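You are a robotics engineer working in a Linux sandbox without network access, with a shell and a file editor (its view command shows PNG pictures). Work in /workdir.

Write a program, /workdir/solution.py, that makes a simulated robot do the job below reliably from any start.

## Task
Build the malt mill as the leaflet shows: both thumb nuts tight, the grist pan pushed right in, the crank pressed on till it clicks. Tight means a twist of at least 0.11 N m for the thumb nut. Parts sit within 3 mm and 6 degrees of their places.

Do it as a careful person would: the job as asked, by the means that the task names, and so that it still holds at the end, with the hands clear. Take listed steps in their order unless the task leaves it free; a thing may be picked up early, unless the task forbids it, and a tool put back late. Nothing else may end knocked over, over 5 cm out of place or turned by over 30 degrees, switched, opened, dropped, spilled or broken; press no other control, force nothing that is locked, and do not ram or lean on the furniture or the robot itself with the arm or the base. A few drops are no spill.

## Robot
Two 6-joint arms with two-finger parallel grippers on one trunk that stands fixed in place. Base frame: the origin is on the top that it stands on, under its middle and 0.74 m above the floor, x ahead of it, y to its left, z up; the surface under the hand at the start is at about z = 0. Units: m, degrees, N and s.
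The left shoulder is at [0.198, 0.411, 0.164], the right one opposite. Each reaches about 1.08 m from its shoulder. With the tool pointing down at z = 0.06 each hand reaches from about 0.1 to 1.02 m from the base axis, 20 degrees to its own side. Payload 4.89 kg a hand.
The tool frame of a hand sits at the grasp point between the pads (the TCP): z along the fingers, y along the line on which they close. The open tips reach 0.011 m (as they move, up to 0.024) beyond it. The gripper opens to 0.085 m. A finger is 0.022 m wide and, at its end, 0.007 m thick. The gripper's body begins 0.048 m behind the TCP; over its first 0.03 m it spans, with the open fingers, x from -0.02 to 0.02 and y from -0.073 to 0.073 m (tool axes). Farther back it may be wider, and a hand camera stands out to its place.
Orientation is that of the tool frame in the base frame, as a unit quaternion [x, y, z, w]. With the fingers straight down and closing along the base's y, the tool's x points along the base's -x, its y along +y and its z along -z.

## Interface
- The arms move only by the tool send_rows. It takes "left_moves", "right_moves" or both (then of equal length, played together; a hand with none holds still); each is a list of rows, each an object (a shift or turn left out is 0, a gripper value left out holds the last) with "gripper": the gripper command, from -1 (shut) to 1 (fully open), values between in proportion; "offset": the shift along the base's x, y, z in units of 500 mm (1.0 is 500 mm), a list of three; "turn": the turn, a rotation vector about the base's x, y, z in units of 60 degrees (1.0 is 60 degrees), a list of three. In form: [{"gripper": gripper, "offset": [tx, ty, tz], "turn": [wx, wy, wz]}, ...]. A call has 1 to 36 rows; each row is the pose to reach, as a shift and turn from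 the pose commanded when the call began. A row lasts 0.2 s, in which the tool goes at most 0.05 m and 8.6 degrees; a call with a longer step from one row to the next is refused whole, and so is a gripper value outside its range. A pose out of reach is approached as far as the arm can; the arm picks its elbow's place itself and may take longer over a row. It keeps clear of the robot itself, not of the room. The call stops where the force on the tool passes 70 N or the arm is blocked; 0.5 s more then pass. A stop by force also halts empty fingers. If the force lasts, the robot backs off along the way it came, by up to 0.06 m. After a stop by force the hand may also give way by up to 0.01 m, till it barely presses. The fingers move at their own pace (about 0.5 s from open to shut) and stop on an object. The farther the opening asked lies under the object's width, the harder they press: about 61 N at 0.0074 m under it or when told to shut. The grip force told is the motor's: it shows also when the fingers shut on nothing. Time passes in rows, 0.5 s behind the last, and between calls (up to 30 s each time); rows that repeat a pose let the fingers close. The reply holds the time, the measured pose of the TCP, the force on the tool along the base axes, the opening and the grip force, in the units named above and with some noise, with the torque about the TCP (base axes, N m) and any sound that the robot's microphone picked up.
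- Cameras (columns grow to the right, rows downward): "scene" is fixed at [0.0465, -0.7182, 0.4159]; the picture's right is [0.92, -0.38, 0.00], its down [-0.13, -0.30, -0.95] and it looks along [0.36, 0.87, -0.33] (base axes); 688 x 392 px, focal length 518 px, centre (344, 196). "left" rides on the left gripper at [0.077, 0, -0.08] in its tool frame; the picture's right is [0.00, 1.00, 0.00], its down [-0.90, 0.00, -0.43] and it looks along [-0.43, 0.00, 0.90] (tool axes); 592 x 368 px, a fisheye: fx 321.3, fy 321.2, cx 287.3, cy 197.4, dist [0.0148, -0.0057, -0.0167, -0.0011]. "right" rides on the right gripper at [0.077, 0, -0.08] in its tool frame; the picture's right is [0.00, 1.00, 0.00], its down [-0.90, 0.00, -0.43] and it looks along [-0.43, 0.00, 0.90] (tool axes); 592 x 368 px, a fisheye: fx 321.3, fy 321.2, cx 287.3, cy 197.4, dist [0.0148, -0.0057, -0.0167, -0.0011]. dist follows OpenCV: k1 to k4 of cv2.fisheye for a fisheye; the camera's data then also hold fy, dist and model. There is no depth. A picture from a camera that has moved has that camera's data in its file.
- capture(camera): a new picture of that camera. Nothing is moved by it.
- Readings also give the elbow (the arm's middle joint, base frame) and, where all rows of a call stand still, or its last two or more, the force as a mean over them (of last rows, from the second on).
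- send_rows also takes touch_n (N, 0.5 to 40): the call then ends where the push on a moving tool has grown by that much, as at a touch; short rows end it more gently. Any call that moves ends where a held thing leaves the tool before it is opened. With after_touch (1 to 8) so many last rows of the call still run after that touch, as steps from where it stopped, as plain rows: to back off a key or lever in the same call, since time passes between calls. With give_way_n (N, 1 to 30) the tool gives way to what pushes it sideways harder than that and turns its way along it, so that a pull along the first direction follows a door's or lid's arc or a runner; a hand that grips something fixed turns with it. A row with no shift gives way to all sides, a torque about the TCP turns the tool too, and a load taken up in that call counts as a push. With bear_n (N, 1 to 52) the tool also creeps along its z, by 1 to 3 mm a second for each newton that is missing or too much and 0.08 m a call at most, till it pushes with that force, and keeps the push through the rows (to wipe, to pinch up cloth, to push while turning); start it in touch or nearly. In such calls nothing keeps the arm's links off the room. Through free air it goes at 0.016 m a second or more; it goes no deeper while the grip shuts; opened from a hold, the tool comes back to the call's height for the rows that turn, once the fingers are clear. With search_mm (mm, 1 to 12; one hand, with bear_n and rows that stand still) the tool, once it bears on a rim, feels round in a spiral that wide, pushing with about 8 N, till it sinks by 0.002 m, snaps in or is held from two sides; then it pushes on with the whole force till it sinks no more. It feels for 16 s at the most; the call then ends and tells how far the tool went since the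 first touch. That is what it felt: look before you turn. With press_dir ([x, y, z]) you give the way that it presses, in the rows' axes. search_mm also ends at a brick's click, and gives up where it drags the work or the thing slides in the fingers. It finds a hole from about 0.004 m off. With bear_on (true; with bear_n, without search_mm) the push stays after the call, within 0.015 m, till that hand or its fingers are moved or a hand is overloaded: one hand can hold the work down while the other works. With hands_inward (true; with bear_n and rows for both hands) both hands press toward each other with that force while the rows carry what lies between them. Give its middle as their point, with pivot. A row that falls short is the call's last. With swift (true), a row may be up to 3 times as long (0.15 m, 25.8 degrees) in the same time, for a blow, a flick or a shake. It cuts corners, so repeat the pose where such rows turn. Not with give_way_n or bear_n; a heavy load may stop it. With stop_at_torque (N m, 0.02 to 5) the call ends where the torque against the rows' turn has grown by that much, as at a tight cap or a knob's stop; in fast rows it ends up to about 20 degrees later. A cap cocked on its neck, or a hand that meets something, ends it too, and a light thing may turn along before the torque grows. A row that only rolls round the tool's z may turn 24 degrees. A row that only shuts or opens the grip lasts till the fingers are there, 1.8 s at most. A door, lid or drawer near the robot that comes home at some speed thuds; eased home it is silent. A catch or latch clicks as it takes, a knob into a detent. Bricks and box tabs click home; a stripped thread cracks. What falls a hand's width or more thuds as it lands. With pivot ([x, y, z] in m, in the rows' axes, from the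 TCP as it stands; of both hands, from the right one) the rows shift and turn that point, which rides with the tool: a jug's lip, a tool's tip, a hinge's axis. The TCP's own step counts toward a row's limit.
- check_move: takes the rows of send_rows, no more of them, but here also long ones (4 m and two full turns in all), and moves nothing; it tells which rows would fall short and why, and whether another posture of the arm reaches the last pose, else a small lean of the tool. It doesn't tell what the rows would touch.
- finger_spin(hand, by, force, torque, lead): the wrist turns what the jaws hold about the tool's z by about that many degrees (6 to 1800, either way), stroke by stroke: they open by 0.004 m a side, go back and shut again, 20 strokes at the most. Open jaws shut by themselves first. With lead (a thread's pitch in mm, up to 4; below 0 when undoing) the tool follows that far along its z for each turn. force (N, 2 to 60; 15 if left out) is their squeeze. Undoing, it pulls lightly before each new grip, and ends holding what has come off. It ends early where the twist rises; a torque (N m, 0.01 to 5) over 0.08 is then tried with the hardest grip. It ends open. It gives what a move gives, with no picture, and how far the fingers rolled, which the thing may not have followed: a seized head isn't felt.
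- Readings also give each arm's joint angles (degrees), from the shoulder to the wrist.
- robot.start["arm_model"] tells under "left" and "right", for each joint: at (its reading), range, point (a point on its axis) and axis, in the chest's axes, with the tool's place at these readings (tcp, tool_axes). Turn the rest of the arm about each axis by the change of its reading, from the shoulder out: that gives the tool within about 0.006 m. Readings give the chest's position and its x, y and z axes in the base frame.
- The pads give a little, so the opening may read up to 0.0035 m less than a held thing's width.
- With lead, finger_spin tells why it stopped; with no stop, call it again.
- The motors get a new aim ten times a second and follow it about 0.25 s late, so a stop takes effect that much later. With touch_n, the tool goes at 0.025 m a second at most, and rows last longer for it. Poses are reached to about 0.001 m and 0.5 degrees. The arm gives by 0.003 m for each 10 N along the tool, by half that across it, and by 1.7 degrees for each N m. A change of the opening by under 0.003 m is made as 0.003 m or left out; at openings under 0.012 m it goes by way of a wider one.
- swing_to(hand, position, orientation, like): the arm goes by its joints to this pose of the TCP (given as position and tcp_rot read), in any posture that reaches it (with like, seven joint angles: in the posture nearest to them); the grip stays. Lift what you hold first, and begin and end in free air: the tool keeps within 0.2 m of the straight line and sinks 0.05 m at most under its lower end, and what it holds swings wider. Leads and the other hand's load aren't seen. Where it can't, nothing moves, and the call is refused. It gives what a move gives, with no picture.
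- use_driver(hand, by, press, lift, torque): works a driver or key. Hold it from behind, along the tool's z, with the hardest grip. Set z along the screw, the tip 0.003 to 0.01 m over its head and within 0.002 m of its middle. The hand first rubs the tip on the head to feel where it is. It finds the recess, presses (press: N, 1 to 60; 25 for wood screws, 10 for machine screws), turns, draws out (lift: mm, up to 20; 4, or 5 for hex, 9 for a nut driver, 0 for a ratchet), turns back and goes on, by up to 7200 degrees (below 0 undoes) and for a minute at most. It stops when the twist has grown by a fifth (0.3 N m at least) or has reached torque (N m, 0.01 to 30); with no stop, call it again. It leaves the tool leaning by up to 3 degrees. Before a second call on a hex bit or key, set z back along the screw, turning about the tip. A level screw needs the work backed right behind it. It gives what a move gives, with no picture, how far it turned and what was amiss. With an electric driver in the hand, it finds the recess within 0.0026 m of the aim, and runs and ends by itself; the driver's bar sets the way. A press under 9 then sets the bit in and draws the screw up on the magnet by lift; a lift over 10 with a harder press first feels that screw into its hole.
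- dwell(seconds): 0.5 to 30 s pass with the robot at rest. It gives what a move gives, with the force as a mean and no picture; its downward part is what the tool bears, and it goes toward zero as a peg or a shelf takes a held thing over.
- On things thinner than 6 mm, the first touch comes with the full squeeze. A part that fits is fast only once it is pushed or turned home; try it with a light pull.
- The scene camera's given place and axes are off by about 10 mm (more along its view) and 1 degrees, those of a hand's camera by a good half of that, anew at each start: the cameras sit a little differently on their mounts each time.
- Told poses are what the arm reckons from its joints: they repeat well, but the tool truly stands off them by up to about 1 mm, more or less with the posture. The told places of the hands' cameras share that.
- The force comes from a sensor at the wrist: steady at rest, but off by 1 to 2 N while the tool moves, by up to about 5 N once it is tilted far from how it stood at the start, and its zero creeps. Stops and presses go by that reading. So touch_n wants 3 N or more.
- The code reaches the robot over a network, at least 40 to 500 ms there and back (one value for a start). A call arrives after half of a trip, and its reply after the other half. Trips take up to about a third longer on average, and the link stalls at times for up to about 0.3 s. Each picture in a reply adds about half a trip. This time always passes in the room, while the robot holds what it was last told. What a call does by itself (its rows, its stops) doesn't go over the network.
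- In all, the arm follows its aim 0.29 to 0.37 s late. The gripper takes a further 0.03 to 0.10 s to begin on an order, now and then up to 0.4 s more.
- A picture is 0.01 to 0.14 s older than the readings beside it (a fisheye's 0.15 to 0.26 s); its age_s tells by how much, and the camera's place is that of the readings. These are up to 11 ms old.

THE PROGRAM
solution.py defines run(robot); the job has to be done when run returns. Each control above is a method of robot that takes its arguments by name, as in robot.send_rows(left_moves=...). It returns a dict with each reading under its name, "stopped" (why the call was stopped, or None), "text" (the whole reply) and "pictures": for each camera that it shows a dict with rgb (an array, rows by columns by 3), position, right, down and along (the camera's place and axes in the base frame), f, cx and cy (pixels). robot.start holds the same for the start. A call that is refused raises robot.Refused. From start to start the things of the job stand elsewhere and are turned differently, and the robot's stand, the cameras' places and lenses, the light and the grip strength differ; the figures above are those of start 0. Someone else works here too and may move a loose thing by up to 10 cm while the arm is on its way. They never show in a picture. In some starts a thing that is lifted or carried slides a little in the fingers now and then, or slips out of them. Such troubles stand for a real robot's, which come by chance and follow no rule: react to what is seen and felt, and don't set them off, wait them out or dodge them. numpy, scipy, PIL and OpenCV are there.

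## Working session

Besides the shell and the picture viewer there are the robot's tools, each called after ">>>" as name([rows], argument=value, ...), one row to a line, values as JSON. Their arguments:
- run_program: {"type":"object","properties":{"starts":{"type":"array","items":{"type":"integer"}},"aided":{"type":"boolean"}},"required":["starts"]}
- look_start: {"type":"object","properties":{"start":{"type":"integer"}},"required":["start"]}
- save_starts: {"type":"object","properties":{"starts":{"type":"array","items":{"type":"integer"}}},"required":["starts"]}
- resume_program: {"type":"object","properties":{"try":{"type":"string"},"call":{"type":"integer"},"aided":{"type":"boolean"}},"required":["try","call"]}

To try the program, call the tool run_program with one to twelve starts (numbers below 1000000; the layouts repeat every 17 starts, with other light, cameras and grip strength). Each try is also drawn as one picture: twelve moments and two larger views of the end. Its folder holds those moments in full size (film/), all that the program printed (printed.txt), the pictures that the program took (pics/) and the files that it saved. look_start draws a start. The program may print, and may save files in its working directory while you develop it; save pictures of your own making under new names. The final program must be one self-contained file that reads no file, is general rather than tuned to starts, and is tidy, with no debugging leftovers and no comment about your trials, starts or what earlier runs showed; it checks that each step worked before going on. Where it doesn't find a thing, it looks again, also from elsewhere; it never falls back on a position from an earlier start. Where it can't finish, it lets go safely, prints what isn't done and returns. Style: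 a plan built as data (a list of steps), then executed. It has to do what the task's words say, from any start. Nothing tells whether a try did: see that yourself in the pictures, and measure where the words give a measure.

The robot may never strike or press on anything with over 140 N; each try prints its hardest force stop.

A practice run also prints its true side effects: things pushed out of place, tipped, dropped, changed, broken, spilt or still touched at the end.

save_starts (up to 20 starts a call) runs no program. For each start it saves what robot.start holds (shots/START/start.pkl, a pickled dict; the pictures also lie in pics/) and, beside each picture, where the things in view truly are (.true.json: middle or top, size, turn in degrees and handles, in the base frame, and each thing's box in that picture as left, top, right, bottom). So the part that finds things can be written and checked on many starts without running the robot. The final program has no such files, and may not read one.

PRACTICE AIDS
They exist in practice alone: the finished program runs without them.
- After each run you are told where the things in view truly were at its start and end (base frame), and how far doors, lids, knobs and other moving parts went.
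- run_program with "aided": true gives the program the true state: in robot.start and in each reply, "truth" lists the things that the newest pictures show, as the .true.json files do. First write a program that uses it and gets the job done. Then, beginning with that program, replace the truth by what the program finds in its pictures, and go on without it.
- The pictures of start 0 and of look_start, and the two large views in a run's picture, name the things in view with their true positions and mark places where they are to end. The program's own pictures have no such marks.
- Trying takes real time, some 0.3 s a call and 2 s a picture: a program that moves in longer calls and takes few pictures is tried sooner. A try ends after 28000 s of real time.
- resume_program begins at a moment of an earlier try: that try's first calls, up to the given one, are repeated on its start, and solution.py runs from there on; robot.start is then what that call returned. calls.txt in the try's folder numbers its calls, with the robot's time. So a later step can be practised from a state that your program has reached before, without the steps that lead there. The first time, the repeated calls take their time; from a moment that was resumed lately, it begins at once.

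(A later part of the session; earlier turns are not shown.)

```bash
cd /workdir && cat src/a1_head.py src/a2_plan.py src/f_grasps.py src/c_parts.py
```

```text
"""Builds the malt mill as its leaflet shows.

The parts are found by fitting edge models to the pictures of the hand cameras, which calibrate
themselves on the mill frame. Every part is looked at before it is taken, measured in the fingers,
put in by feel and looked at again in its place. Lengths are in metres, those of the part models
in millimetres, angles in degrees; a pose is a 4 x 4 matrix in the base frame.
"""
import itertools
from contextlib import suppress
from dataclasses import dataclass, field, replace
from functools import cache, cached_property, partial

import cv2
import numpy as np
from scipy.sparse.csgraph import dijkstra
from scipy.spatial import ConvexHull
from scipy.spatial.distance import cdist
from scipy.spatial.transform import Rotation

MM = 1e-3
HANDS = ("left", "right")
X, Y, Z = np.eye(3)


class Setback(Exception):
    """Something didn't go as planned; the step looks again and tries anew. A grave one uses up more tries."""
    gravity = 0


class NoWay(Setback):
    """No free way was found for an arm; it hasn't moved."""


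class Stuck(Setback):
    """An arm didn't get through and has gone a few steps back."""


class Slip(Setback):
    """A part has left the fingers."""


class Doubt(Setback):
    """A part doesn't seem to lie as it did."""

    def __init__(self, part):
        super().__init__(f"the {part.kind} seems to have been moved")
        self.part = part


class Lost(Setback):
    """A thing of some kind isn't at the place where it should be."""

    def __init__(self, message, kind, place):
        super().__init__(message)
        self.kind, self.place = kind, place


class Missing(Lost):
    """A search all over the table hasn't brought a thing to light."""
    gravity = 7


# ---------------------------------------------------------------- poses

def unit(v):
    v = np.asarray(v, float)
    return v / (np.linalg.norm(v, axis=-1, keepdims=True) + 1e-12)


def shift(*xyz):
    pose = np.eye(4)
    pose[:3, 3] = xyz[0] if len(xyz) == 1 else xyz
    return pose


def turn(axis, degrees):
    pose = np.eye(4)
    pose[:3, :3] = Rotation.from_rotvec(np.radians(degrees) * np.asarray(axis, float)).as_matrix()
    return pose


def inv(pose):
    back = np.eye(4)
    back[:3, :3] = pose[:3, :3].T
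    back[:3, 3] = -pose[:3, 3] @ pose[:3, :3]
    return back


def apply(pose, points):
    return np.asarray(points, float) @ pose[:3, :3].T + pose[:3, 3]


def nudge(pose, twist):
    """The pose shifted by twist[:3] and turned about its own origin by twist[3:6] (radians)."""
    moved = pose.copy()
    moved[:3, :3] = Rotation.from_rotvec(twist[3:6]).as_matrix() @ pose[:3, :3]
    moved[:3, 3] += twist[:3]
    return moved


def between(a, b):
    """The twist that nudges pose a into pose b."""
    return np.r_[b[:3, 3] - a[:3, 3], Rotation.from_matrix(b[:3, :3] @ a[:3, :3].T).as_rotvec()]


def apart(a, b):
    twist = between(a, b)
    return np.linalg.norm(twist[:3]), np.degrees(np.linalg.norm(twist[3:]))


def straight(a, b, step=0.008, degrees=4.0):
    """Poses on the straight way from a to b, without a."""
    distance, angle = apart(a, b)
    count = int(max(distance / step, angle / degrees)) + 1
    twist = between(a, b)
    return np.array([nudge(a, twist * (k + 1) / count) for k in range(count)])


def by_way_of(stops, step=0.008, degrees=4.0):
    """Poses on the straight ways from stop to stop, without the first stop."""
    return np.vstack([straight(a, b, step, degrees) for a, b in zip(stops, stops[1:])])


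def tilt(poses):
    """How far tool poses lean from pointing straight down."""
    return np.degrees(np.arccos(np.clip(-poses[..., 2, 2], -1, 1)))


def heading(v):
    return np.degrees(np.arctan2(v[1], v[0]))


def wrap(degrees):
    return (degrees + 180) % 360 - 180


DOWN = turn(Y, 180)
COMPASS = np.array([turn(Z, angle)[:3, 0] for angle in range(0, 360, 30)])


# ---------------------------------------------------------------- the plan

@dataclass(frozen=True, eq=False)
class Step:
    """One step of the leaflet, in the mill frame's axes (x to the crank's side, y to the back) and in millimetres.

    The part comes down by the lift to its entry, which is counted from its seat, and the action, a method of
    the job, puts it home. It may go in with any of the turns; a part with a drop is let go that much too high.
    A step that isn't final leaves the part loose for the next one."""
    name: str
    kind: str
    seat: tuple
    entry: tuple
    action: str
    turns: tuple = ()
    lift: float = 30
    drop: float = 0
    final: bool = True

    @property
    def fast(self):
        return self.action in ("screw", "press")


PLAN = [
    Step("rear left bearing", "bearing", (-57.4, 15.1, 79), (0, 0, 14), "insert", lift=55),
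    Step("rear right bearing", "bearing", (57.4, 15.1, 79), (0, 0, 14), "insert", lift=55),
    Step("front left bearing", "bearing", (-57.4, -15.1, 79), (0, 0, 14), "insert", lift=55),
    Step("front right bearing", "bearing", (57.4, -15.1, 79), (0, 0, 14), "insert", lift=55),
    Step("idle roller", "idle roller", (0, 15.1, 94.5), (0, 0, 28), "insert", lift=40),
    Step("drive roller", "drive roller", (0, -15.1, 94.5), (0, 0, 30), "insert", (turn(X, 31),), drop=8),
    Step("left keeper bar", "keeper bar", (-57.4, 0, 101.2), (0, 0, 21), "insert"),
    Step("right keeper bar", "keeper bar", (57.4, 0, 101.2), (0, 0, 21), "insert"),
    Step("left thumb nut", "thumb nut", (-57.4, 0, 121.4), (0, 0, 11), "screw"),
    Step("right thumb nut", "thumb nut", (57.4, 0, 121.4), (0, 0, 11), "screw"),
    Step("crank", "crank", (78.5, -15.1, 94.5), (19, 0, 0), "press",
         tuple(turn(X, angle) for angle in (70, 90, 110, -70, -90, -110))),
    Step("hopper", "hopper", (0, 0, 82.3), (0, 0, 30), "insert", lift=45),
    Step("grist pan into the frame's mouth", "pan", (0, -57, 17.5), (0, -53, 3), "slide", final=False),
    Step("grist pan right in", "pan", (0, 0, 17.5), (0, -56, 3), "slide", lift=0),
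]


# ---------------------------------------------------------------- ways to hold the parts

APPROACH = 0.05


def opening(width):
    return min(OPEN, width + 0.016)


def letting_go(width):
    return max(0.013, width + 0.0045)


@dataclass(frozen=True, eq=False)
class Grasp:
    """The tool's pose in a part's frame, the width held there, how second-rate the hold is, and whether the
    part can be mounted with it or only carried."""
    tool: np.ndarray
    width: float
    cost: float
    mounts: bool


@dataclass(frozen=True)
class Handle:
    """Two opposite faces of a part, in millimetres. The fingers may come at them from any of the angles,
    counted about the closing axis from the usual approach, and go past the centre by any of the depths."""
    centre: tuple
    closing: np.ndarray
    width: float
    depths: tuple
    angles: tuple = tuple(range(-180, 180, 15))
    approach: np.ndarray = field(default_factory=lambda: -Z)
    cost: float = 0.0
    mounts: bool = True

    def grasps(self, scale):
        width = self.width * scale * MM
        for angle, (rank, depth), side in itertools.product(self.angles, enumerate(self.depths), (1, -1)):
            z = apply(turn(self.closing, angle), self.approach)
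            tool = shift(np.array(self.centre) * scale * MM + z * (depth * MM - tip_reach(width)))
            tool[:3, :3] = np.c_[np.cross(side * self.closing, z), side * self.closing, z]
            yield Grasp(tool, width, self.cost + 0.5 * rank, self.mounts)


LEANS = (0, -20, 20, -40, 40)
HANDLES = {
    "frame": [Handle((0, 36.4, 80), Y, 12.5, (8,), (0,))],
    "bearing": [Handle((0, 0, 21), X, 15.4, (7, 2, -2)), Handle((0, 0, 16), Y, 19.4, (6, 1, -2), cost=1)],
    "idle roller": [Handle((0, 0, 0), Y, 29.2, (4.5,), LEANS)],
    "drive roller": [Handle((1.5, 0, 0), Y, 29.2, (3.5,), LEANS)],
    "keeper bar": [Handle((0, 0, 15), X, 15.6, (1.5, -2, -5)), Handle((0, 0, 15), Y, 54, (3, -2), cost=1)],
    "thumb nut": [Handle((0, 0, 10.4), Y, 20.8, (5, 1), (0,)),
                  Handle((0, 0, 10.4), Y, 20.8, (5, 1, -2), tuple(range(15, 360, 15)), mounts=False),
                  Handle((0, 0, 10.4), Y, 20.8, (-2,), (0,), cost=1, mounts=False)],
    "crank": [Handle((17.2, 0, -26), X, 5.1, (7, 4), (-70, -90, -110, 70, 90, 110)),
              *(Handle(centre, Z, 21, (6, 2), LEANS, side * Y, 1, False)
                for centre in ((7, 0, 0), (38, 0, -66.1), (60, 0, -66.1)) for side in (1, -1)),
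              Handle((43.9, 0, -66.1), X, 58.4, (5, 1), cost=1, mounts=False),
              Handle((10.2, 0, 0), X, 20.4, (5, 1), cost=1, mounts=False)],
    "hopper": [Handle((43.4, 0, 90), X, 2.8, (10,), LEANS),
               Handle((0, 55.4, 92.5), unit([0, 69.9, -52.5]), 2.9, (10,), LEANS, -unit([0, 52.5, 69.9]), 3)],
    "pan": [Handle((0, -66, 24), X, 15, (3, 0), (*range(-60, 181, 15), 7.5, 22.5, 37.5)),
            *(Handle((side * 23, -52, 32), Y, 2.4, (9,), LEANS, cost=1) for side in (1, -1)),
            *(Handle((side * 42.2, 0, 32), X, 2.2, (9,), LEANS, cost=1) for side in (1, -1))]}

HALF_TURN = [np.eye(4), turn(Z, 180)]
ROLLS = [turn(X, angle) for angle in (0, -14, 14, -28, 28)]
SYMMETRIES = {"frame": HALF_TURN, "bearing": HALF_TURN, "keeper bar": HALF_TURN, "hopper": HALF_TURN,
              "drive roller": ROLLS, "idle roller": [a @ b for a in HALF_TURN for b in ROLLS],
              "crank": [np.eye(4)], "pan": [np.eye(4)], "thumb nut": [turn(Z, angle) for angle in range(0, 360, 30)]}


@cache
def grasps_of(kind, scale):
    """All grasps of a part in which the open hand stays clear of the part itself."""
    part = Body(SHAPES[kind], np.eye(4), scale)

    def fits(grasp):
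        spheres = hand_spheres(opening(grasp.width))
        return part.clearance(apply(grasp.tool, spheres[:, :3]), spheres[:, 3]).min() > MM

    return [grasp for handle in HANDLES[kind] for grasp in handle.grasps(scale) if fits(grasp)]


# ---------------------------------------------------------------- the mill's parts

def frame_shape():
    cheek = [box((46.8, 68), (-48.4, 48.4), (17.5, 79)), box((46.8, 49.4), (-48.4, 48.4), (79, 86.1)),
             box((65.5, 68), (-48.4, 48.4), (79, 86.1)), box((49.4, 65.5), (-5.1, 5.1), (79, 89.2)),
             *mirrored([box((49.4, 65.5), (25.1, 48.4), (79, 89.2))], 1),
             lathe(2, [(89.2, 2.8), (126.7, 2.8), (128.4, 2)], (57.4, 0), 16)]
    rail = [box((-46.8, 46.8), (30.2, 42.7), (71.1, 82.3)), box((-46.8, 46.8), (37.1, 42.7), (82.3, 88.8))]
    base = [box((-77.5, 77.5), (-72.6, 72.6), (2.4, 17.5)), box((-46.4, 46.4), (54.8, 64), (17.5, 36.4))]
    return Shape(base + mirrored(cheek, 0) + mirrored(rail, 1), step=3.5)


def bearing_shape():
    prong = prism(0, [(5.35, 11.5), (9.7, 11.5), (9.7, 33), (7.6, 33), (5.35, 28.4)], (-7.7, 7.7))
    return Shape([box((-7.7, 7.7), (-9.7, 9.7), (0, 11.5))] + mirrored([prong], 1), step=1.5)


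def roller_shape(*more):
    return Shape([lathe(0, [(-43.7, 14.6), (43.7, 14.6)]), lathe(0, [(-48.2, 6.8), (48.2, 6.8)], sides=16),
                  lathe(0, [(-66.8, 4), (66.8, 4)], sides=16), *more], step=2.5)


def bar_shape():
    return Shape([box((-7.8, 7.8), (-27, 27), (10.8, 20.1))] + mirrored([box((-7.8, 7.8), (10.5, 19.7), (0, 10.8))], 1),
                 [(circle(2, 20.1, 3.65, sides=12), Z), (circle(2, 10.8, 3.65, sides=12), -Z)], step=2.0)


def nut_shape():
    return Shape([lathe(2, [(4.4, 10.4), (16.4, 10.4)]), lathe(2, [(0, 6.6), (4.4, 6.6)], sides=16)],
                 [(circle(2, 16.4, 3, sides=12), Z), (circle(2, 0, 3, sides=12), -Z)], step=1.5)


def crank_shape():
    return Shape([lathe(0, [(0, 10.7), (20.2, 10.7)]), box((14.6, 19.7), (-6.3, 6.3), (-73.6, 0)),
                  lathe(0, [(19.7, 7.2), (23.8, 10.3), (68.1, 10.3), (72.6, 7.6)], (0, -66.1))], step=2.5)


def hopper_shape():
    side = prism(0, [(-35.3, 29.4), (35.3, 29.4), (64.1, 101.8), (-64.1, 101.8)], (42, 44.8))
    slope = prism(0, [(8, 31.9), (11.6, 31.9), (64.1, 101.8), (60.5, 101.8)], (-42, 42))
    return Shape(mirrored([side], 0) + mirrored([slope, box((-42, 42), (32.6, 35.3), (0, 32.8))], 1), step=4.0)


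def pan_shape():
    wall = (1.5, 40.9)
    corner = prism(2, [(43.5, 48), (41.1, 48), (38, 50.8), (38, 53.2), (42, 51.8)], wall)
    return Shape([box((-41.1, 41.1), (-50.8, 50.8), (0, 2)), box((-7.5, 7.5), (-75.6, -53.2), (15.8, 31.8))]
                 + mirrored([box((41.1, 43.5), (-48, 48), wall)], 0)
                 + mirrored([box((-38, 38), (50.8, 53.2), wall)], 1) + mirrored([corner], 0, 1), step=4.0)


def leaflet_shape():
    return Shape([prism(0, [(0, 0), (157, 273), (159, 272), (2, 0)], (-215, 215))], step=6.0)


def mast_shape():
    return Shape([lathe(2, [(-15, 54), (85, 54)], sides=12), box((-105, 74), (-31, 31), (85, 108)),
                  np.vstack([circle(2, 100, 28, (-5, 0), 8), circle(2, 1200, 34, (-215, 0), 8)])], step=50)


SHAFT_END = lathe(0, [(66.8, 4), (93, 4)], sides=16)
SHAPES = {"frame": frame_shape(), "bearing": bearing_shape(), "idle roller": roller_shape(),
          "drive roller": roller_shape(SHAFT_END), "keeper bar": bar_shape(), "thumb nut": nut_shape(),
          "crank": crank_shape(), "hopper": hopper_shape(), "pan": pan_shape(), "leaflet": leaflet_shape()}

COUNTS = {"hopper": 1, "pan": 1, "crank": 1, "drive roller": 1, "idle roller": 1, "keeper bar": 2, "bearing": 4, "thumb nut": 2}
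CRADLE = Shape([box((-39, 39), (-54, 54), (-20.5, -9.5))], step=20)


@dataclass(frozen=True)
class Rest:
    """A way for a part to lie: turned about its x and y, on a support of that height (mm). It looks the same
    again after a turn by the period, and takes so many flips to stand as it is mounted. It is rare if the part
    has a support of its own elsewhere."""
    kind: str
    about_x: float = 0
    about_y: float = 0
    period: float = 360
    flips: int = 0
    support: float = 0
    rare: bool = False

    def body(self, place, yaw, scale):
        shape, lying = SHAPES[self.kind], turn(X, self.about_x) @ turn(Y, self.about_y)
        height = (self.support * MM - apply(lying, shape.corners)[:, 2].min()) * scale
        middle = apply(lying, shape.middle) * scale
        return Body(shape, shift(place) @ turn(Z, yaw) @ shift(-middle[0], -middle[1], height) @ lying, scale, self.kind)


RESTS = [Rest("frame"), Rest("leaflet"),
         Rest("bearing", period=180), Rest("bearing", 90, flips=1), Rest("bearing", 0, 90, flips=1),
         Rest("bearing", 180, period=180, flips=2),
         Rest("idle roller", period=180, rare=True), Rest("idle roller", period=180, support=6),
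         Rest("drive roller", rare=True), Rest("drive roller", support=6),
         Rest("keeper bar", period=180), Rest("keeper bar", 0, 90, flips=1), Rest("keeper bar", 180, period=180, flips=2),
         Rest("thumb nut", period=1), Rest("thumb nut", 90, flips=1), Rest("thumb nut", 180, period=1, flips=2),
         Rest("crank", 90), Rest("crank", -90), Rest("crank", 0, -77, flips=1), Rest("crank", 0, 127, flips=1),
         Rest("hopper", period=180), Rest("hopper", 0, 90, flips=1), Rest("hopper", 74.2, flips=1),
         Rest("hopper", 180, period=180, flips=2),
         Rest("pan"), Rest("pan", 0, 90, flips=1), Rest("pan", 0, -90, flips=1), Rest("pan", -90, flips=1),
         Rest("pan", 180, flips=2)]
```

```bash
cd /workdir && cat src/j_planning.py
```

```text
# ---------------------------------------------------------------- choosing what to do

MOST_TILT = 62
EASY_STEP, EASY_TRANSFER = 4.5, 9.0
LIFT, SKIM = 0.03, 0.003
ELBOW_ROOM = 0.018  # any nearer to itself, the robot may decline to go
SWING = np.array([(bearing, *PARKINGS[0, 1:]) for bearing in range(-150, 21, 5)])
STILL, BACK_OFF, RETREAT = np.eye(4), shift(0, 0, -APPROACH), shift(0, 0, -0.035)
PINCHES = [turn(Z, yaw) @ DOWN @ turn(Y, lean) for yaw in range(0, 360, 15) for lean in range(-60, 61, 15)]
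FINGERTIP = DOWN @ shift(0, 0, -tip_reach(0))
BACKSTOPS = [np.array([shift(0, y, 0) @ turn(Y, -lean) @ turn(X, side) @ spin @ FINGERTIP
                       for y, lean, side, spin in itertools.product(*choices, HALF_TURN)])
             for choices in [((0,), (20, 32, 45), (0, -25, 25)), ((0, -0.018), (6, 14), (0, -25, 25, -45, 45))]]
POKES = np.array([turn(X, lean) @ turn(Y, side) @ turn(Z, spin) @ FINGERTIP
                  for lean in (15, 30, 45) for side in LEANS for spin in range(0, 360, 45)])


def at_seat(step, scale):
    return Body(SHAPES[step.kind], shift(np.array(step.seat) * MM * scale), scale, step.kind)


def alike(part):
    """The poses in which a part stands just as it does."""
    return [part.pose @ symmetry for symmetry in SYMMETRIES[part.kind]]


def grips(part, poses):
    """Tool poses (grasps x poses) for a part at each of the poses."""
    return np.array(poses)[None] @ np.array([grasp.tool for grasp in grasps_of(part.kind, part.scale)])[:, None]


def fewest(bodies, suffice):
    """Those of the bodies, the first ones preferred, that are needed to suffice; none if all of them don't."""
    if not suffice(bodies):
        return []
    for body in reversed(bodies):
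        rest = [kept for kept in bodies if kept is not body]
        bodies = rest if rest and suffice(rest) else bodies
    return bodies


@dataclass
class Transfer:
    """A way to take a part and put it down: the hand, the grasp, and the part's pose before and after.
    With no step, the part is put down on the table. A dragged one isn't lifted at all."""
    hand: str
    grasp: Grasp
    part: Body
    source: np.ndarray
    target: np.ndarray
    cost: float
    step: Step = None
    dragged: bool = False


class Planner:
    """Rates grasps and places. Its tables of costs run over hands, a part's grasps and the part's poses."""

    def __init__(self, rig, bench, backstops=tuple(BACKSTOPS)):
        self.rig, self.bench, self.backstops = rig, bench, backstops
        self.failed = []

    def room(self, hand, tools, gap, things, beside=None):
        """What it costs to stand at each of the tool poses: more where the hand has failed, infinite where it can't."""
        beside = self.rig.parkings[other(hand)] if beside is None else beside
        joints = self.rig.arms[hand].solve(tools)
        joints[tilt(tools) > MOST_TILT] = np.nan
        free = self.rig.clearance(hand, joints, gap, things=things, beside=beside, fine=4, least=0.002)
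        costs = (tilt(tools) / 30) ** 2 + 0.01 / (abs(free) + 0.004) + (joints[:, 5] / 170) ** 8
        tight = (free > 0) & (free < ELBOW_ROOM)
        if tight.any():
            costs[tight] += 200 * np.maximum(0, ELBOW_ROOM - self.rig.off_itself(hand, joints[tight], beside=beside))
        for failed_hand, pose in self.failed:
            off = (tools - pose) ** 2
            near = np.exp(-off[:, :3, 3].sum(1) / 0.08 ** 2) * (failed_hand == hand)
            turned = off[:, :3, :3].sum((1, 2))
            costs += near * (0.4 + np.exp(-turned / 0.6) + np.exp(-turned / 0.03))
        return np.where(free > 0, costs, np.inf)

    def rate(self, part, poses, ways, gap_for, things, allowed=True):
        """The costs of holding a part at the poses. The tool should also get through each of the ways: a move in
        the base's axes, a move in its own, and what it costs if it can't."""
        tools = grips(part, poses)
        widths = np.array([grasp.width for grasp in grasps_of(part.kind, part.scale)])[:, None]
        costs = np.where(allowed, np.zeros((len(HANDS), *tools.shape[:2])), np.inf)
        for (hand, cost), width in itertools.product(zip(HANDS, costs), np.unique(widths)):
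            for k, (outer, inner, most) in enumerate([(STILL, STILL, np.inf), *ways]):
                live = np.isfinite(cost) & (widths == width)
                if live.any():
                    there = self.room(hand, outer @ tools[live] @ inner, gap_for(width), things)
                    cost[live] += np.minimum(most, there * (0.4 / len(ways) if k else 1))
        return costs

    def taking(self, part, poses, lift=LIFT, without=()):
        ways = [(STILL, BACK_OFF, np.inf), (shift(0, 0, lift), STILL, 3)]
        margin = 0.0 if self.bench.on_frame(part.at(poses[0])) else 0.0025
        things = [body if body.kind == "cradle" else replace(body, margin=margin) for body in self.bench.things(part, *without)]
        eyes = (grips(part, poses) @ CAMERA)[..., :3, 3]
        blind = np.any([body.hides(eyes.reshape(-1, 3), part.at(poses[0]).middle, 0.002) for body in things], 0)
        return self.rate(part, poses, ways, opening, things) + 1.5 * blind.reshape(eyes.shape[:2])

    def way_up(self, hand, lift):
        """The poses by which a hand lifts its load; close to the robot's body it first skims away from that."""
        rig, here, load = self.rig, self.rig.tool(hand), self.rig.held[hand]

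        def room(way):
            joints = rig.arms[hand].solve(way)
            if rig.clearance(hand, joints).min() < -0.002:
                return -1.0
            return np.minimum(ELBOW_ROOM, rig.off_itself(hand, joints, load)).mean()

        ways = [straight(here, shift(0, 0, lift) @ here)]
        if room(ways[0]) < 0.99 * ELBOW_ROOM:
            skims = [by_way_of([here, shift(aside + 0.006 * Z) @ here, shift(aside + lift * Z) @ here])
                     for aside in np.r_[0.05 * COMPASS, 0.025 * COMPASS]]
            ways += [way for way in skims if not load.grazes(way @ load.pose, self.bench.things(), 0.002)]
        return max(ways, key=room)

    def entry(self, step):
        return self.bench.frame.pose[:3, :3] @ step.entry * MM * self.bench.frame.scale

    def targets(self, step):
        seat = shift(0, 0, step.drop * MM) @ self.bench.placed(at_seat(step, self.bench.frame.scale)).pose
        return [seat @ way for way in step.turns or SYMMETRIES[step.kind]]

    def has_way(self, step, target, without):
        """Whether the part itself gets to a target past all that stands round the mill, and can swing there."""
        seated, entry = self.bench.placed(at_seat(step, self.bench.frame.scale)), shift(self.entry(step)) @ target
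        swing = [seated.pose, seated.pose @ inv(target) @ seated.pose] if step.turns else []
        around = [body for body in self.bench.loose + self.bench.fixtures + self.rig.feet if body not in without]
        return not seated.grazes(by_way_of([shift(0, 0, step.lift * MM) @ entry, entry, target, *swing], 0.02, 12), around, 0.004)

    def seating(self, step, part, without=()):
        entry, grasps = shift(self.entry(step)), grasps_of(part.kind, part.scale)
        ways = [(STILL, RETREAT, np.inf), (entry, STILL, np.inf),
                (shift(0, 0, step.lift * MM) @ entry, STILL if step.lift else BACK_OFF, np.inf)]
        if step.action == "screw":
            ways += [(STILL, turn(Z, angle), np.inf) for angle in (-60, 60, 110)]
        allowed = np.outer([grasp.mounts for grasp in grasps],
                           [self.has_way(step, target, [part, *without]) for target in self.targets(step)])
        costs = self.rate(part, self.targets(step), ways, letting_go, self.bench.things(part, *without), allowed)
        if step.action == "press":
            for h, g, t in np.argwhere(np.isfinite(costs)):
                tool = self.targets(step)[t] @ grasps[g].tool
                costs[h, g, t] += 0.3 * self.backstop(HANDS[h], tool, [part, *without])[0]
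        return costs

    def backstop(self, hand, tool, without=()):
        """The cost for the other hand to back the frame opposite the crank, and the pose from which it feels for it."""
        frame = self.bench.frame
        for backstops in self.backstops:
            poses = frame.pose @ shift(np.array([-0.068, -0.0151, 0.078]) * frame.scale - 0.016 * X) @ backstops
            ready = shift(-0.01 * frame.pose[:3, 0]) @ poses
            costs = np.maximum(*(self.room(other(hand), way, 0.0, self.bench.things(*without), self.rig.arms[hand].solve(tool))
                                 for way in (poses, ready)))
            if np.isfinite(costs).any():
                break
        return costs.min(), ready[costs.argmin()]

    def cheapest(self, part, sources, take, targets, put, step=None):
        """The cheapest transfer by two tables of costs, or None."""
        grasps = grasps_of(part.kind, part.scale)
        total = take.min(2) + put.min(2) + [grasp.cost for grasp in grasps]
        h, g = np.unravel_index(total.argmin(), total.shape)
        if np.isfinite(total[h, g]):
            return Transfer(HANDS[h], grasps[g], part, sources[take[h, g].argmin()], targets[put[h, g].argmin()], total[h, g], step)
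        return None

    def direct(self, step, part, without=()):
        sources = alike(part)
        return self.cheapest(part, sources, self.taking(part, sources, min(LIFT, step.lift * MM), without),
                             self.targets(step), self.seating(step, part, without), step)

    def free_spots(self, part, away_from):
        """A few roomy spots of the table near a part, well away from the given places."""
        bench = self.bench
        margin = cv2.distanceTransform(np.pad(bench.area, 1).astype(np.uint8), cv2.DIST_L2, 3)[1:-1, 1:-1] * CELL
        spots = np.insert(GRID[::8, ::8][margin[::8, ::8] > part.radius + 0.08], 2, bench.table, 1)
        room = np.min([body.clearance(spots + 0.01 * Z, np.full(len(spots), part.radius + 0.03))
                       for body in bench.things(part) + self.rig.plates], 0)
        feet = cdist(spots[:, :2], [arm.base[:2] for arm in self.rig.arms.values()] + [(0, 0)]).min(1)
        cost = np.linalg.norm(spots - part.middle, axis=1) - 5 * room - 2 * np.minimum(feet, 0.3)
        cost[(room < -0.015) | (cdist(spots, np.reshape(away_from, (-1, 3))).min(1, initial=1) < 0.2 + part.radius)] = np.inf
        for _ in range(5):
            if np.isfinite(cost.min()):
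                spot = spots[cost.argmin()]
                cost[np.linalg.norm(spots - spot, axis=1) < 0.1] = np.inf
                yield spot

    def set_aside(self, part, onward=None, away_from=()):
        """The transfer of a part to a free spot, in the pose from which it is best taken on to a place with the
        onward costs; where none serves for that yet, in one that is fewer flips from it."""
        sources = alike(part)
        take, best = self.taking(part, sources), None
        extra = np.array([grasp.cost for grasp in grasps_of(part.kind, part.scale)])
        rests = [rest for rest in RESTS if rest.kind == part.kind and not rest.support]
        for spot in self.free_spots(part, away_from) if np.isfinite(take).any() else ():
            for rest in rests:
                if best and rest.flips and best.cost < 30 + 20 * rest.flips:
                    continue
                better = [pose for other_rest in rests if other_rest.flips < rest.flips for pose in alike(other_rest.body(spot, 0, part.scale))]
                righting = np.where(tilt(grips(part, better)).min(1) < 50, 0, np.inf) if better else np.inf
                for yaw in np.arange(0, rest.period, 30 + 15 * rest.flips):
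                    targets = alike(rest.body(spot, yaw, part.scale))
                    there = self.taking(part, targets)
                    transfer = self.cheapest(part, sources, take, targets, there)
                    if transfer:
                        retaken = there.min(2) + extra
                        further = np.inf if onward is None else (retaken + onward.min(2)).min()
                        if onward is not None or rest.flips:
                            transfer.cost += min(further, 30 + 20 * rest.flips + min(10, (retaken + righting).min()))
                        best = transfer if best is None or transfer.cost < best.cost else best
            if best and best.cost < 2 * EASY_TRANSFER:
                break
        return best

    def pinches(self, part):
        """Grasps that take a part across any direction in which the pads cover its two outermost points."""
        points = part.world(part.shape.points)
        for pinch, share in itertools.product(PINCHES, (0.2, 0.35, 0.5, 0.65, 0.8)):
            axes = np.array([np.cross(pinch[:3, 1], Z), pinch[:3, 1], Z])
            along, across, up = axes @ points.T
            width, lowest = round(np.ptp(across), 3), max(self.bench.table + 0.002, up.max() - 0.018)
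            tip = [along.min() + share * np.ptp(along), across.min() + width / 2, lowest + 0.011 * abs(pinch[2, 0])] @ axes
            x, y, z = ((points - tip) @ pinch[:3, :3]).T
            covered = y[(abs(x) < 0.010) & (z < -0.001)]
            if width < 0.07 and len(covered) and np.ptp(covered) > width - 0.002:
                tool = shift(tip) @ pinch @ shift(0, 0, -tip_reach(0.012))
                yield Grasp(inv(part.pose) @ tool, width + 0.006, 3 * abs(share - 0.5) + 50 * width, False)

    def drag(self, part):
        """A transfer that draws a part out of a tight spot, to where it has more room; or None."""
        things, grasps, best = self.bench.things(part), list(self.pinches(part)), None
        around = things + self.rig.feet

        def space(pose):
            points = part.at(pose).feelers
            return sum(body.clearance(points, np.zeros(len(points))).min() for body in around)

        target = max((shift(0.06 * aside + MM * Z) @ part.pose for aside in COMPASS),
                     key=lambda pose: sum(map(space, straight(part.pose, pose, 0.02))))
        for hand, width in itertools.product(HANDS, {grasp.width for grasp in grasps}):
            some = [grasp for grasp in grasps if grasp.width == width]
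            tools = np.array([grasp.tool for grasp in some])
            costs = self.room(hand, part.pose @ tools, width, things) + [grasp.cost for grasp in some]
            for way in (part.pose @ tools @ BACK_OFF, target @ tools) if np.isfinite(costs).any() else ():
                costs += 0.2 * self.room(hand, way, width, things)
            if costs.min() < (best.cost if best else np.inf):
                best = Transfer(hand, some[costs.argmin()], part, part.pose, target, costs.min(), dragged=True)
        return best if space(target) > space(part.pose) + 0.01 else None

    def poke(self, step, part):
        """A transfer in which the shut fingers push the pan home by its knob."""
        tools, target = shift(np.array([0, -0.075, 0.019]) * part.scale - 0.018 * Y) @ POKES, self.targets(step)[0]
        ways = (part.pose @ tools @ RETREAT, part.pose @ tools, target @ shift(0.012 * Y) @ tools)
        costs = np.array([sum(self.room(hand, way, 0.0, self.bench.things(part)) for way in ways) for hand in HANDS])
        h, k = np.unravel_index(costs.argmin(), costs.shape)
        if np.isinf(costs[h, k]):
            raise Setback(f"no hand gets at the {part.kind}")
        return Transfer(HANDS[h], Grasp(tools[k], 0.0, 0.0, True), part, part.pose, target, costs[h, k], step, dragged=True)

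    def resting_place(self, hand, held):
        """A pose on a free spot of the table in which a hand can put down what it holds."""
        part = held.at(self.rig.tool(hand) @ held.pose)
        poses = np.array([pose for spot in self.free_spots(part, ()) for rest in RESTS if rest.kind == part.kind and not rest.support
                          for yaw in range(0, 360, 45) for pose in alike(rest.body(spot, yaw, part.scale))]).reshape(-1, 4, 4)
        tools = poses @ inv(held.pose)
        costs = sum(self.room(hand, way, opening(self.rig.gap(hand)), self.bench.things())
                    for way in (tools, tools @ RETREAT, shift(0, 0, LIFT) @ tools)) + 9 * (1 - poses[:, 2, 2])
        if not np.isfinite(costs).any():
            raise Setback(f"there is no place to put the {part.kind} down")
        return poses[costs.argmin()]

    def choose(self, step, part):
        """The next transfer for a step: of the part to its seat, of a thing out of the way, or of the part to a
        spot where it can be taken better."""
        direct = self.direct(step, part)
        if not step.lift:
            return direct or self.poke(step, part)
        if direct and direct.cost < EASY_TRANSFER:
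            return direct
        there = part.at(self.targets(step)[0]).middle
        places = [there, there + self.entry(step), part.middle]
        neighbours = sorted((cdist([body.middle], places).min() - body.radius, k) for k, body in enumerate(self.bench.loose))
        neighbours = [self.bench.loose[k] for gap, k in neighbours if gap < 0.14 and self.bench.loose[k] is not part][:6]
        onward, blockers = self.seating(step, part), []
        if np.isinf(onward).all():
            loose = [body for body in self.bench.loose if body is not part]
            blockers = fewest(loose, lambda without: np.isfinite(self.seating(step, part, without)).any())
        elif direct is None:
            blockers = fewest(neighbours, partial(self.direct, step, part))
        for aside in filter(None, (self.set_aside(body, away_from=places) for body in blockers)):
            return aside
        relay = self.set_aside(part, onward) if np.isfinite(onward).any() else None
        if relay and (direct is None or relay.cost < direct.cost):
            return relay
        transfer = direct or (None if self.bench.on_frame(part) else self.drag(part))
        transfer = transfer or next(filter(None, (self.set_aside(body, away_from=places) for body in neighbours)), None)
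        if transfer is None:
            raise Setback(f"no grasp fits the {part.kind}")
        return transfer

    # -------- where the frame should stand

    def strain(self, frame, most=np.inf):
        """The cost of the most awkward step with the frame standing there; it stops counting at the most.
        It is high where the mill would keep a shoulder from swinging round."""
        worst, fixtures = 0.0, [replace(body, margin=0.012) for body in self.bench.fixtures]
        built = replace(self.bench, frame=frame, mounted={step.name: at_seat(step, frame.scale) for step in PLAN})
        swept = np.vstack([self.rig.robot_spheres(hand, joints)[FOOT:UPPER] for hand in HANDS for joints in SWING])
        if min(body.clearance(swept[:, :3], swept[:, 3]).min() for body in built.assembly()) < 0.018:
            worst = 3 * EASY_STEP
        for k, step in reversed(list(enumerate(PLAN))):
            if worst >= most:
                break
            mounted = {before.name: at_seat(before, frame.scale) for before in PLAN[:k] if before.final}
            planner = Planner(self.rig, replace(self.bench, frame=frame, mounted=mounted, loose=[], fixtures=fixtures), BACKSTOPS[:1])
            costs = planner.seating(step, at_seat(step, frame.scale))
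            tools = np.array([grasp.tool for grasp in grasps_of(step.kind, frame.scale)])
            for rest in RESTS:
                if rest.kind == step.kind and not rest.flips and not rest.rare:
                    worst = max(worst, costs[:, tilt(rest.body((0, 0, 0), 0, 1.0).pose @ tools) < MOST_TILT].min())
        return worst

    def slides(self):
        """Poses that the frame could slide to, the handiest first, each with the loose parts in its way."""
        bench, frame = self.bench, self.bench.frame
        feet = [cv2.convexHull((circle(2, 0, 80)[:, :2] + arm.base[:2] / MM).astype(np.float32)) for arm in self.rig.arms.values()]
        outlines = [footprint(body) for body in bench.loose + bench.fixtures] + feet

        def crowding(pose):
            outline = footprint(replace(frame, pose=pose, scale=1.15 * frame.scale))
            return np.array([cv2.intersectConvexConvex(outline, neighbour)[0] for neighbour in outlines])

        crowded, found = crowding(frame.pose), []
        for x, y, yaw in itertools.product(np.arange(-6, 7) * 0.025, np.arange(-6, 7) * 0.025, range(-90, 91, 15)):
            pose = nudge(frame.pose, np.array([x, y, 0, 0, 0, np.radians(yaw)]))
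            hit = crowding(pose) > 0
            if not hit[len(bench.loose):].any() and pose[0, 3] > 0.1 and bench.off_wall(pose[:3, 3]) > 0.14:
                hit |= (np.array([crowding(way) for way in straight(frame.pose, pose, 0.02, 10)]) > crowded + 1).any(0)
                if not hit[len(bench.loose):].any():
                    found.append((np.hypot(x, y) + 0.0012 * abs(yaw) + 0.06 * hit.sum(), pose, list(itertools.compress(bench.loose, hit))))
        return [option[1:] for option in sorted(found, key=lambda option: option[0])]

    def frame_move(self):
        """The next transfer that brings the frame to where every step has room; None if it stands well."""
        frame, best = self.bench.frame, None
        least = self.strain(frame)
        sources = alike(frame)
        for count, (pose, blockers) in enumerate(self.slides() if least > EASY_STEP else ()):
            strain = self.strain(frame.at(pose), least - 0.5)
            if strain < least - 0.5:
                targets = alike(frame.at(pose))
                take, put = (self.taking(frame, poses, SKIM, blockers) for poses in (sources, targets))
                transfers = [self.cheapest(frame, [sources[k]], take[..., [k]], [targets[k]], put[..., [k]]) for k in (0, 1)]
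                transfer = min(filter(None, transfers), key=lambda option: option.cost, default=None)
                if transfer and blockers:
                    transfer = self.set_aside(blockers[0], away_from=[frame.middle, pose[:3, 3]])
                if transfer:
                    best, least = transfer, strain
            if least <= EASY_STEP or count > (40 if least < 2 * EASY_STEP else 500):
                break
        return best
```

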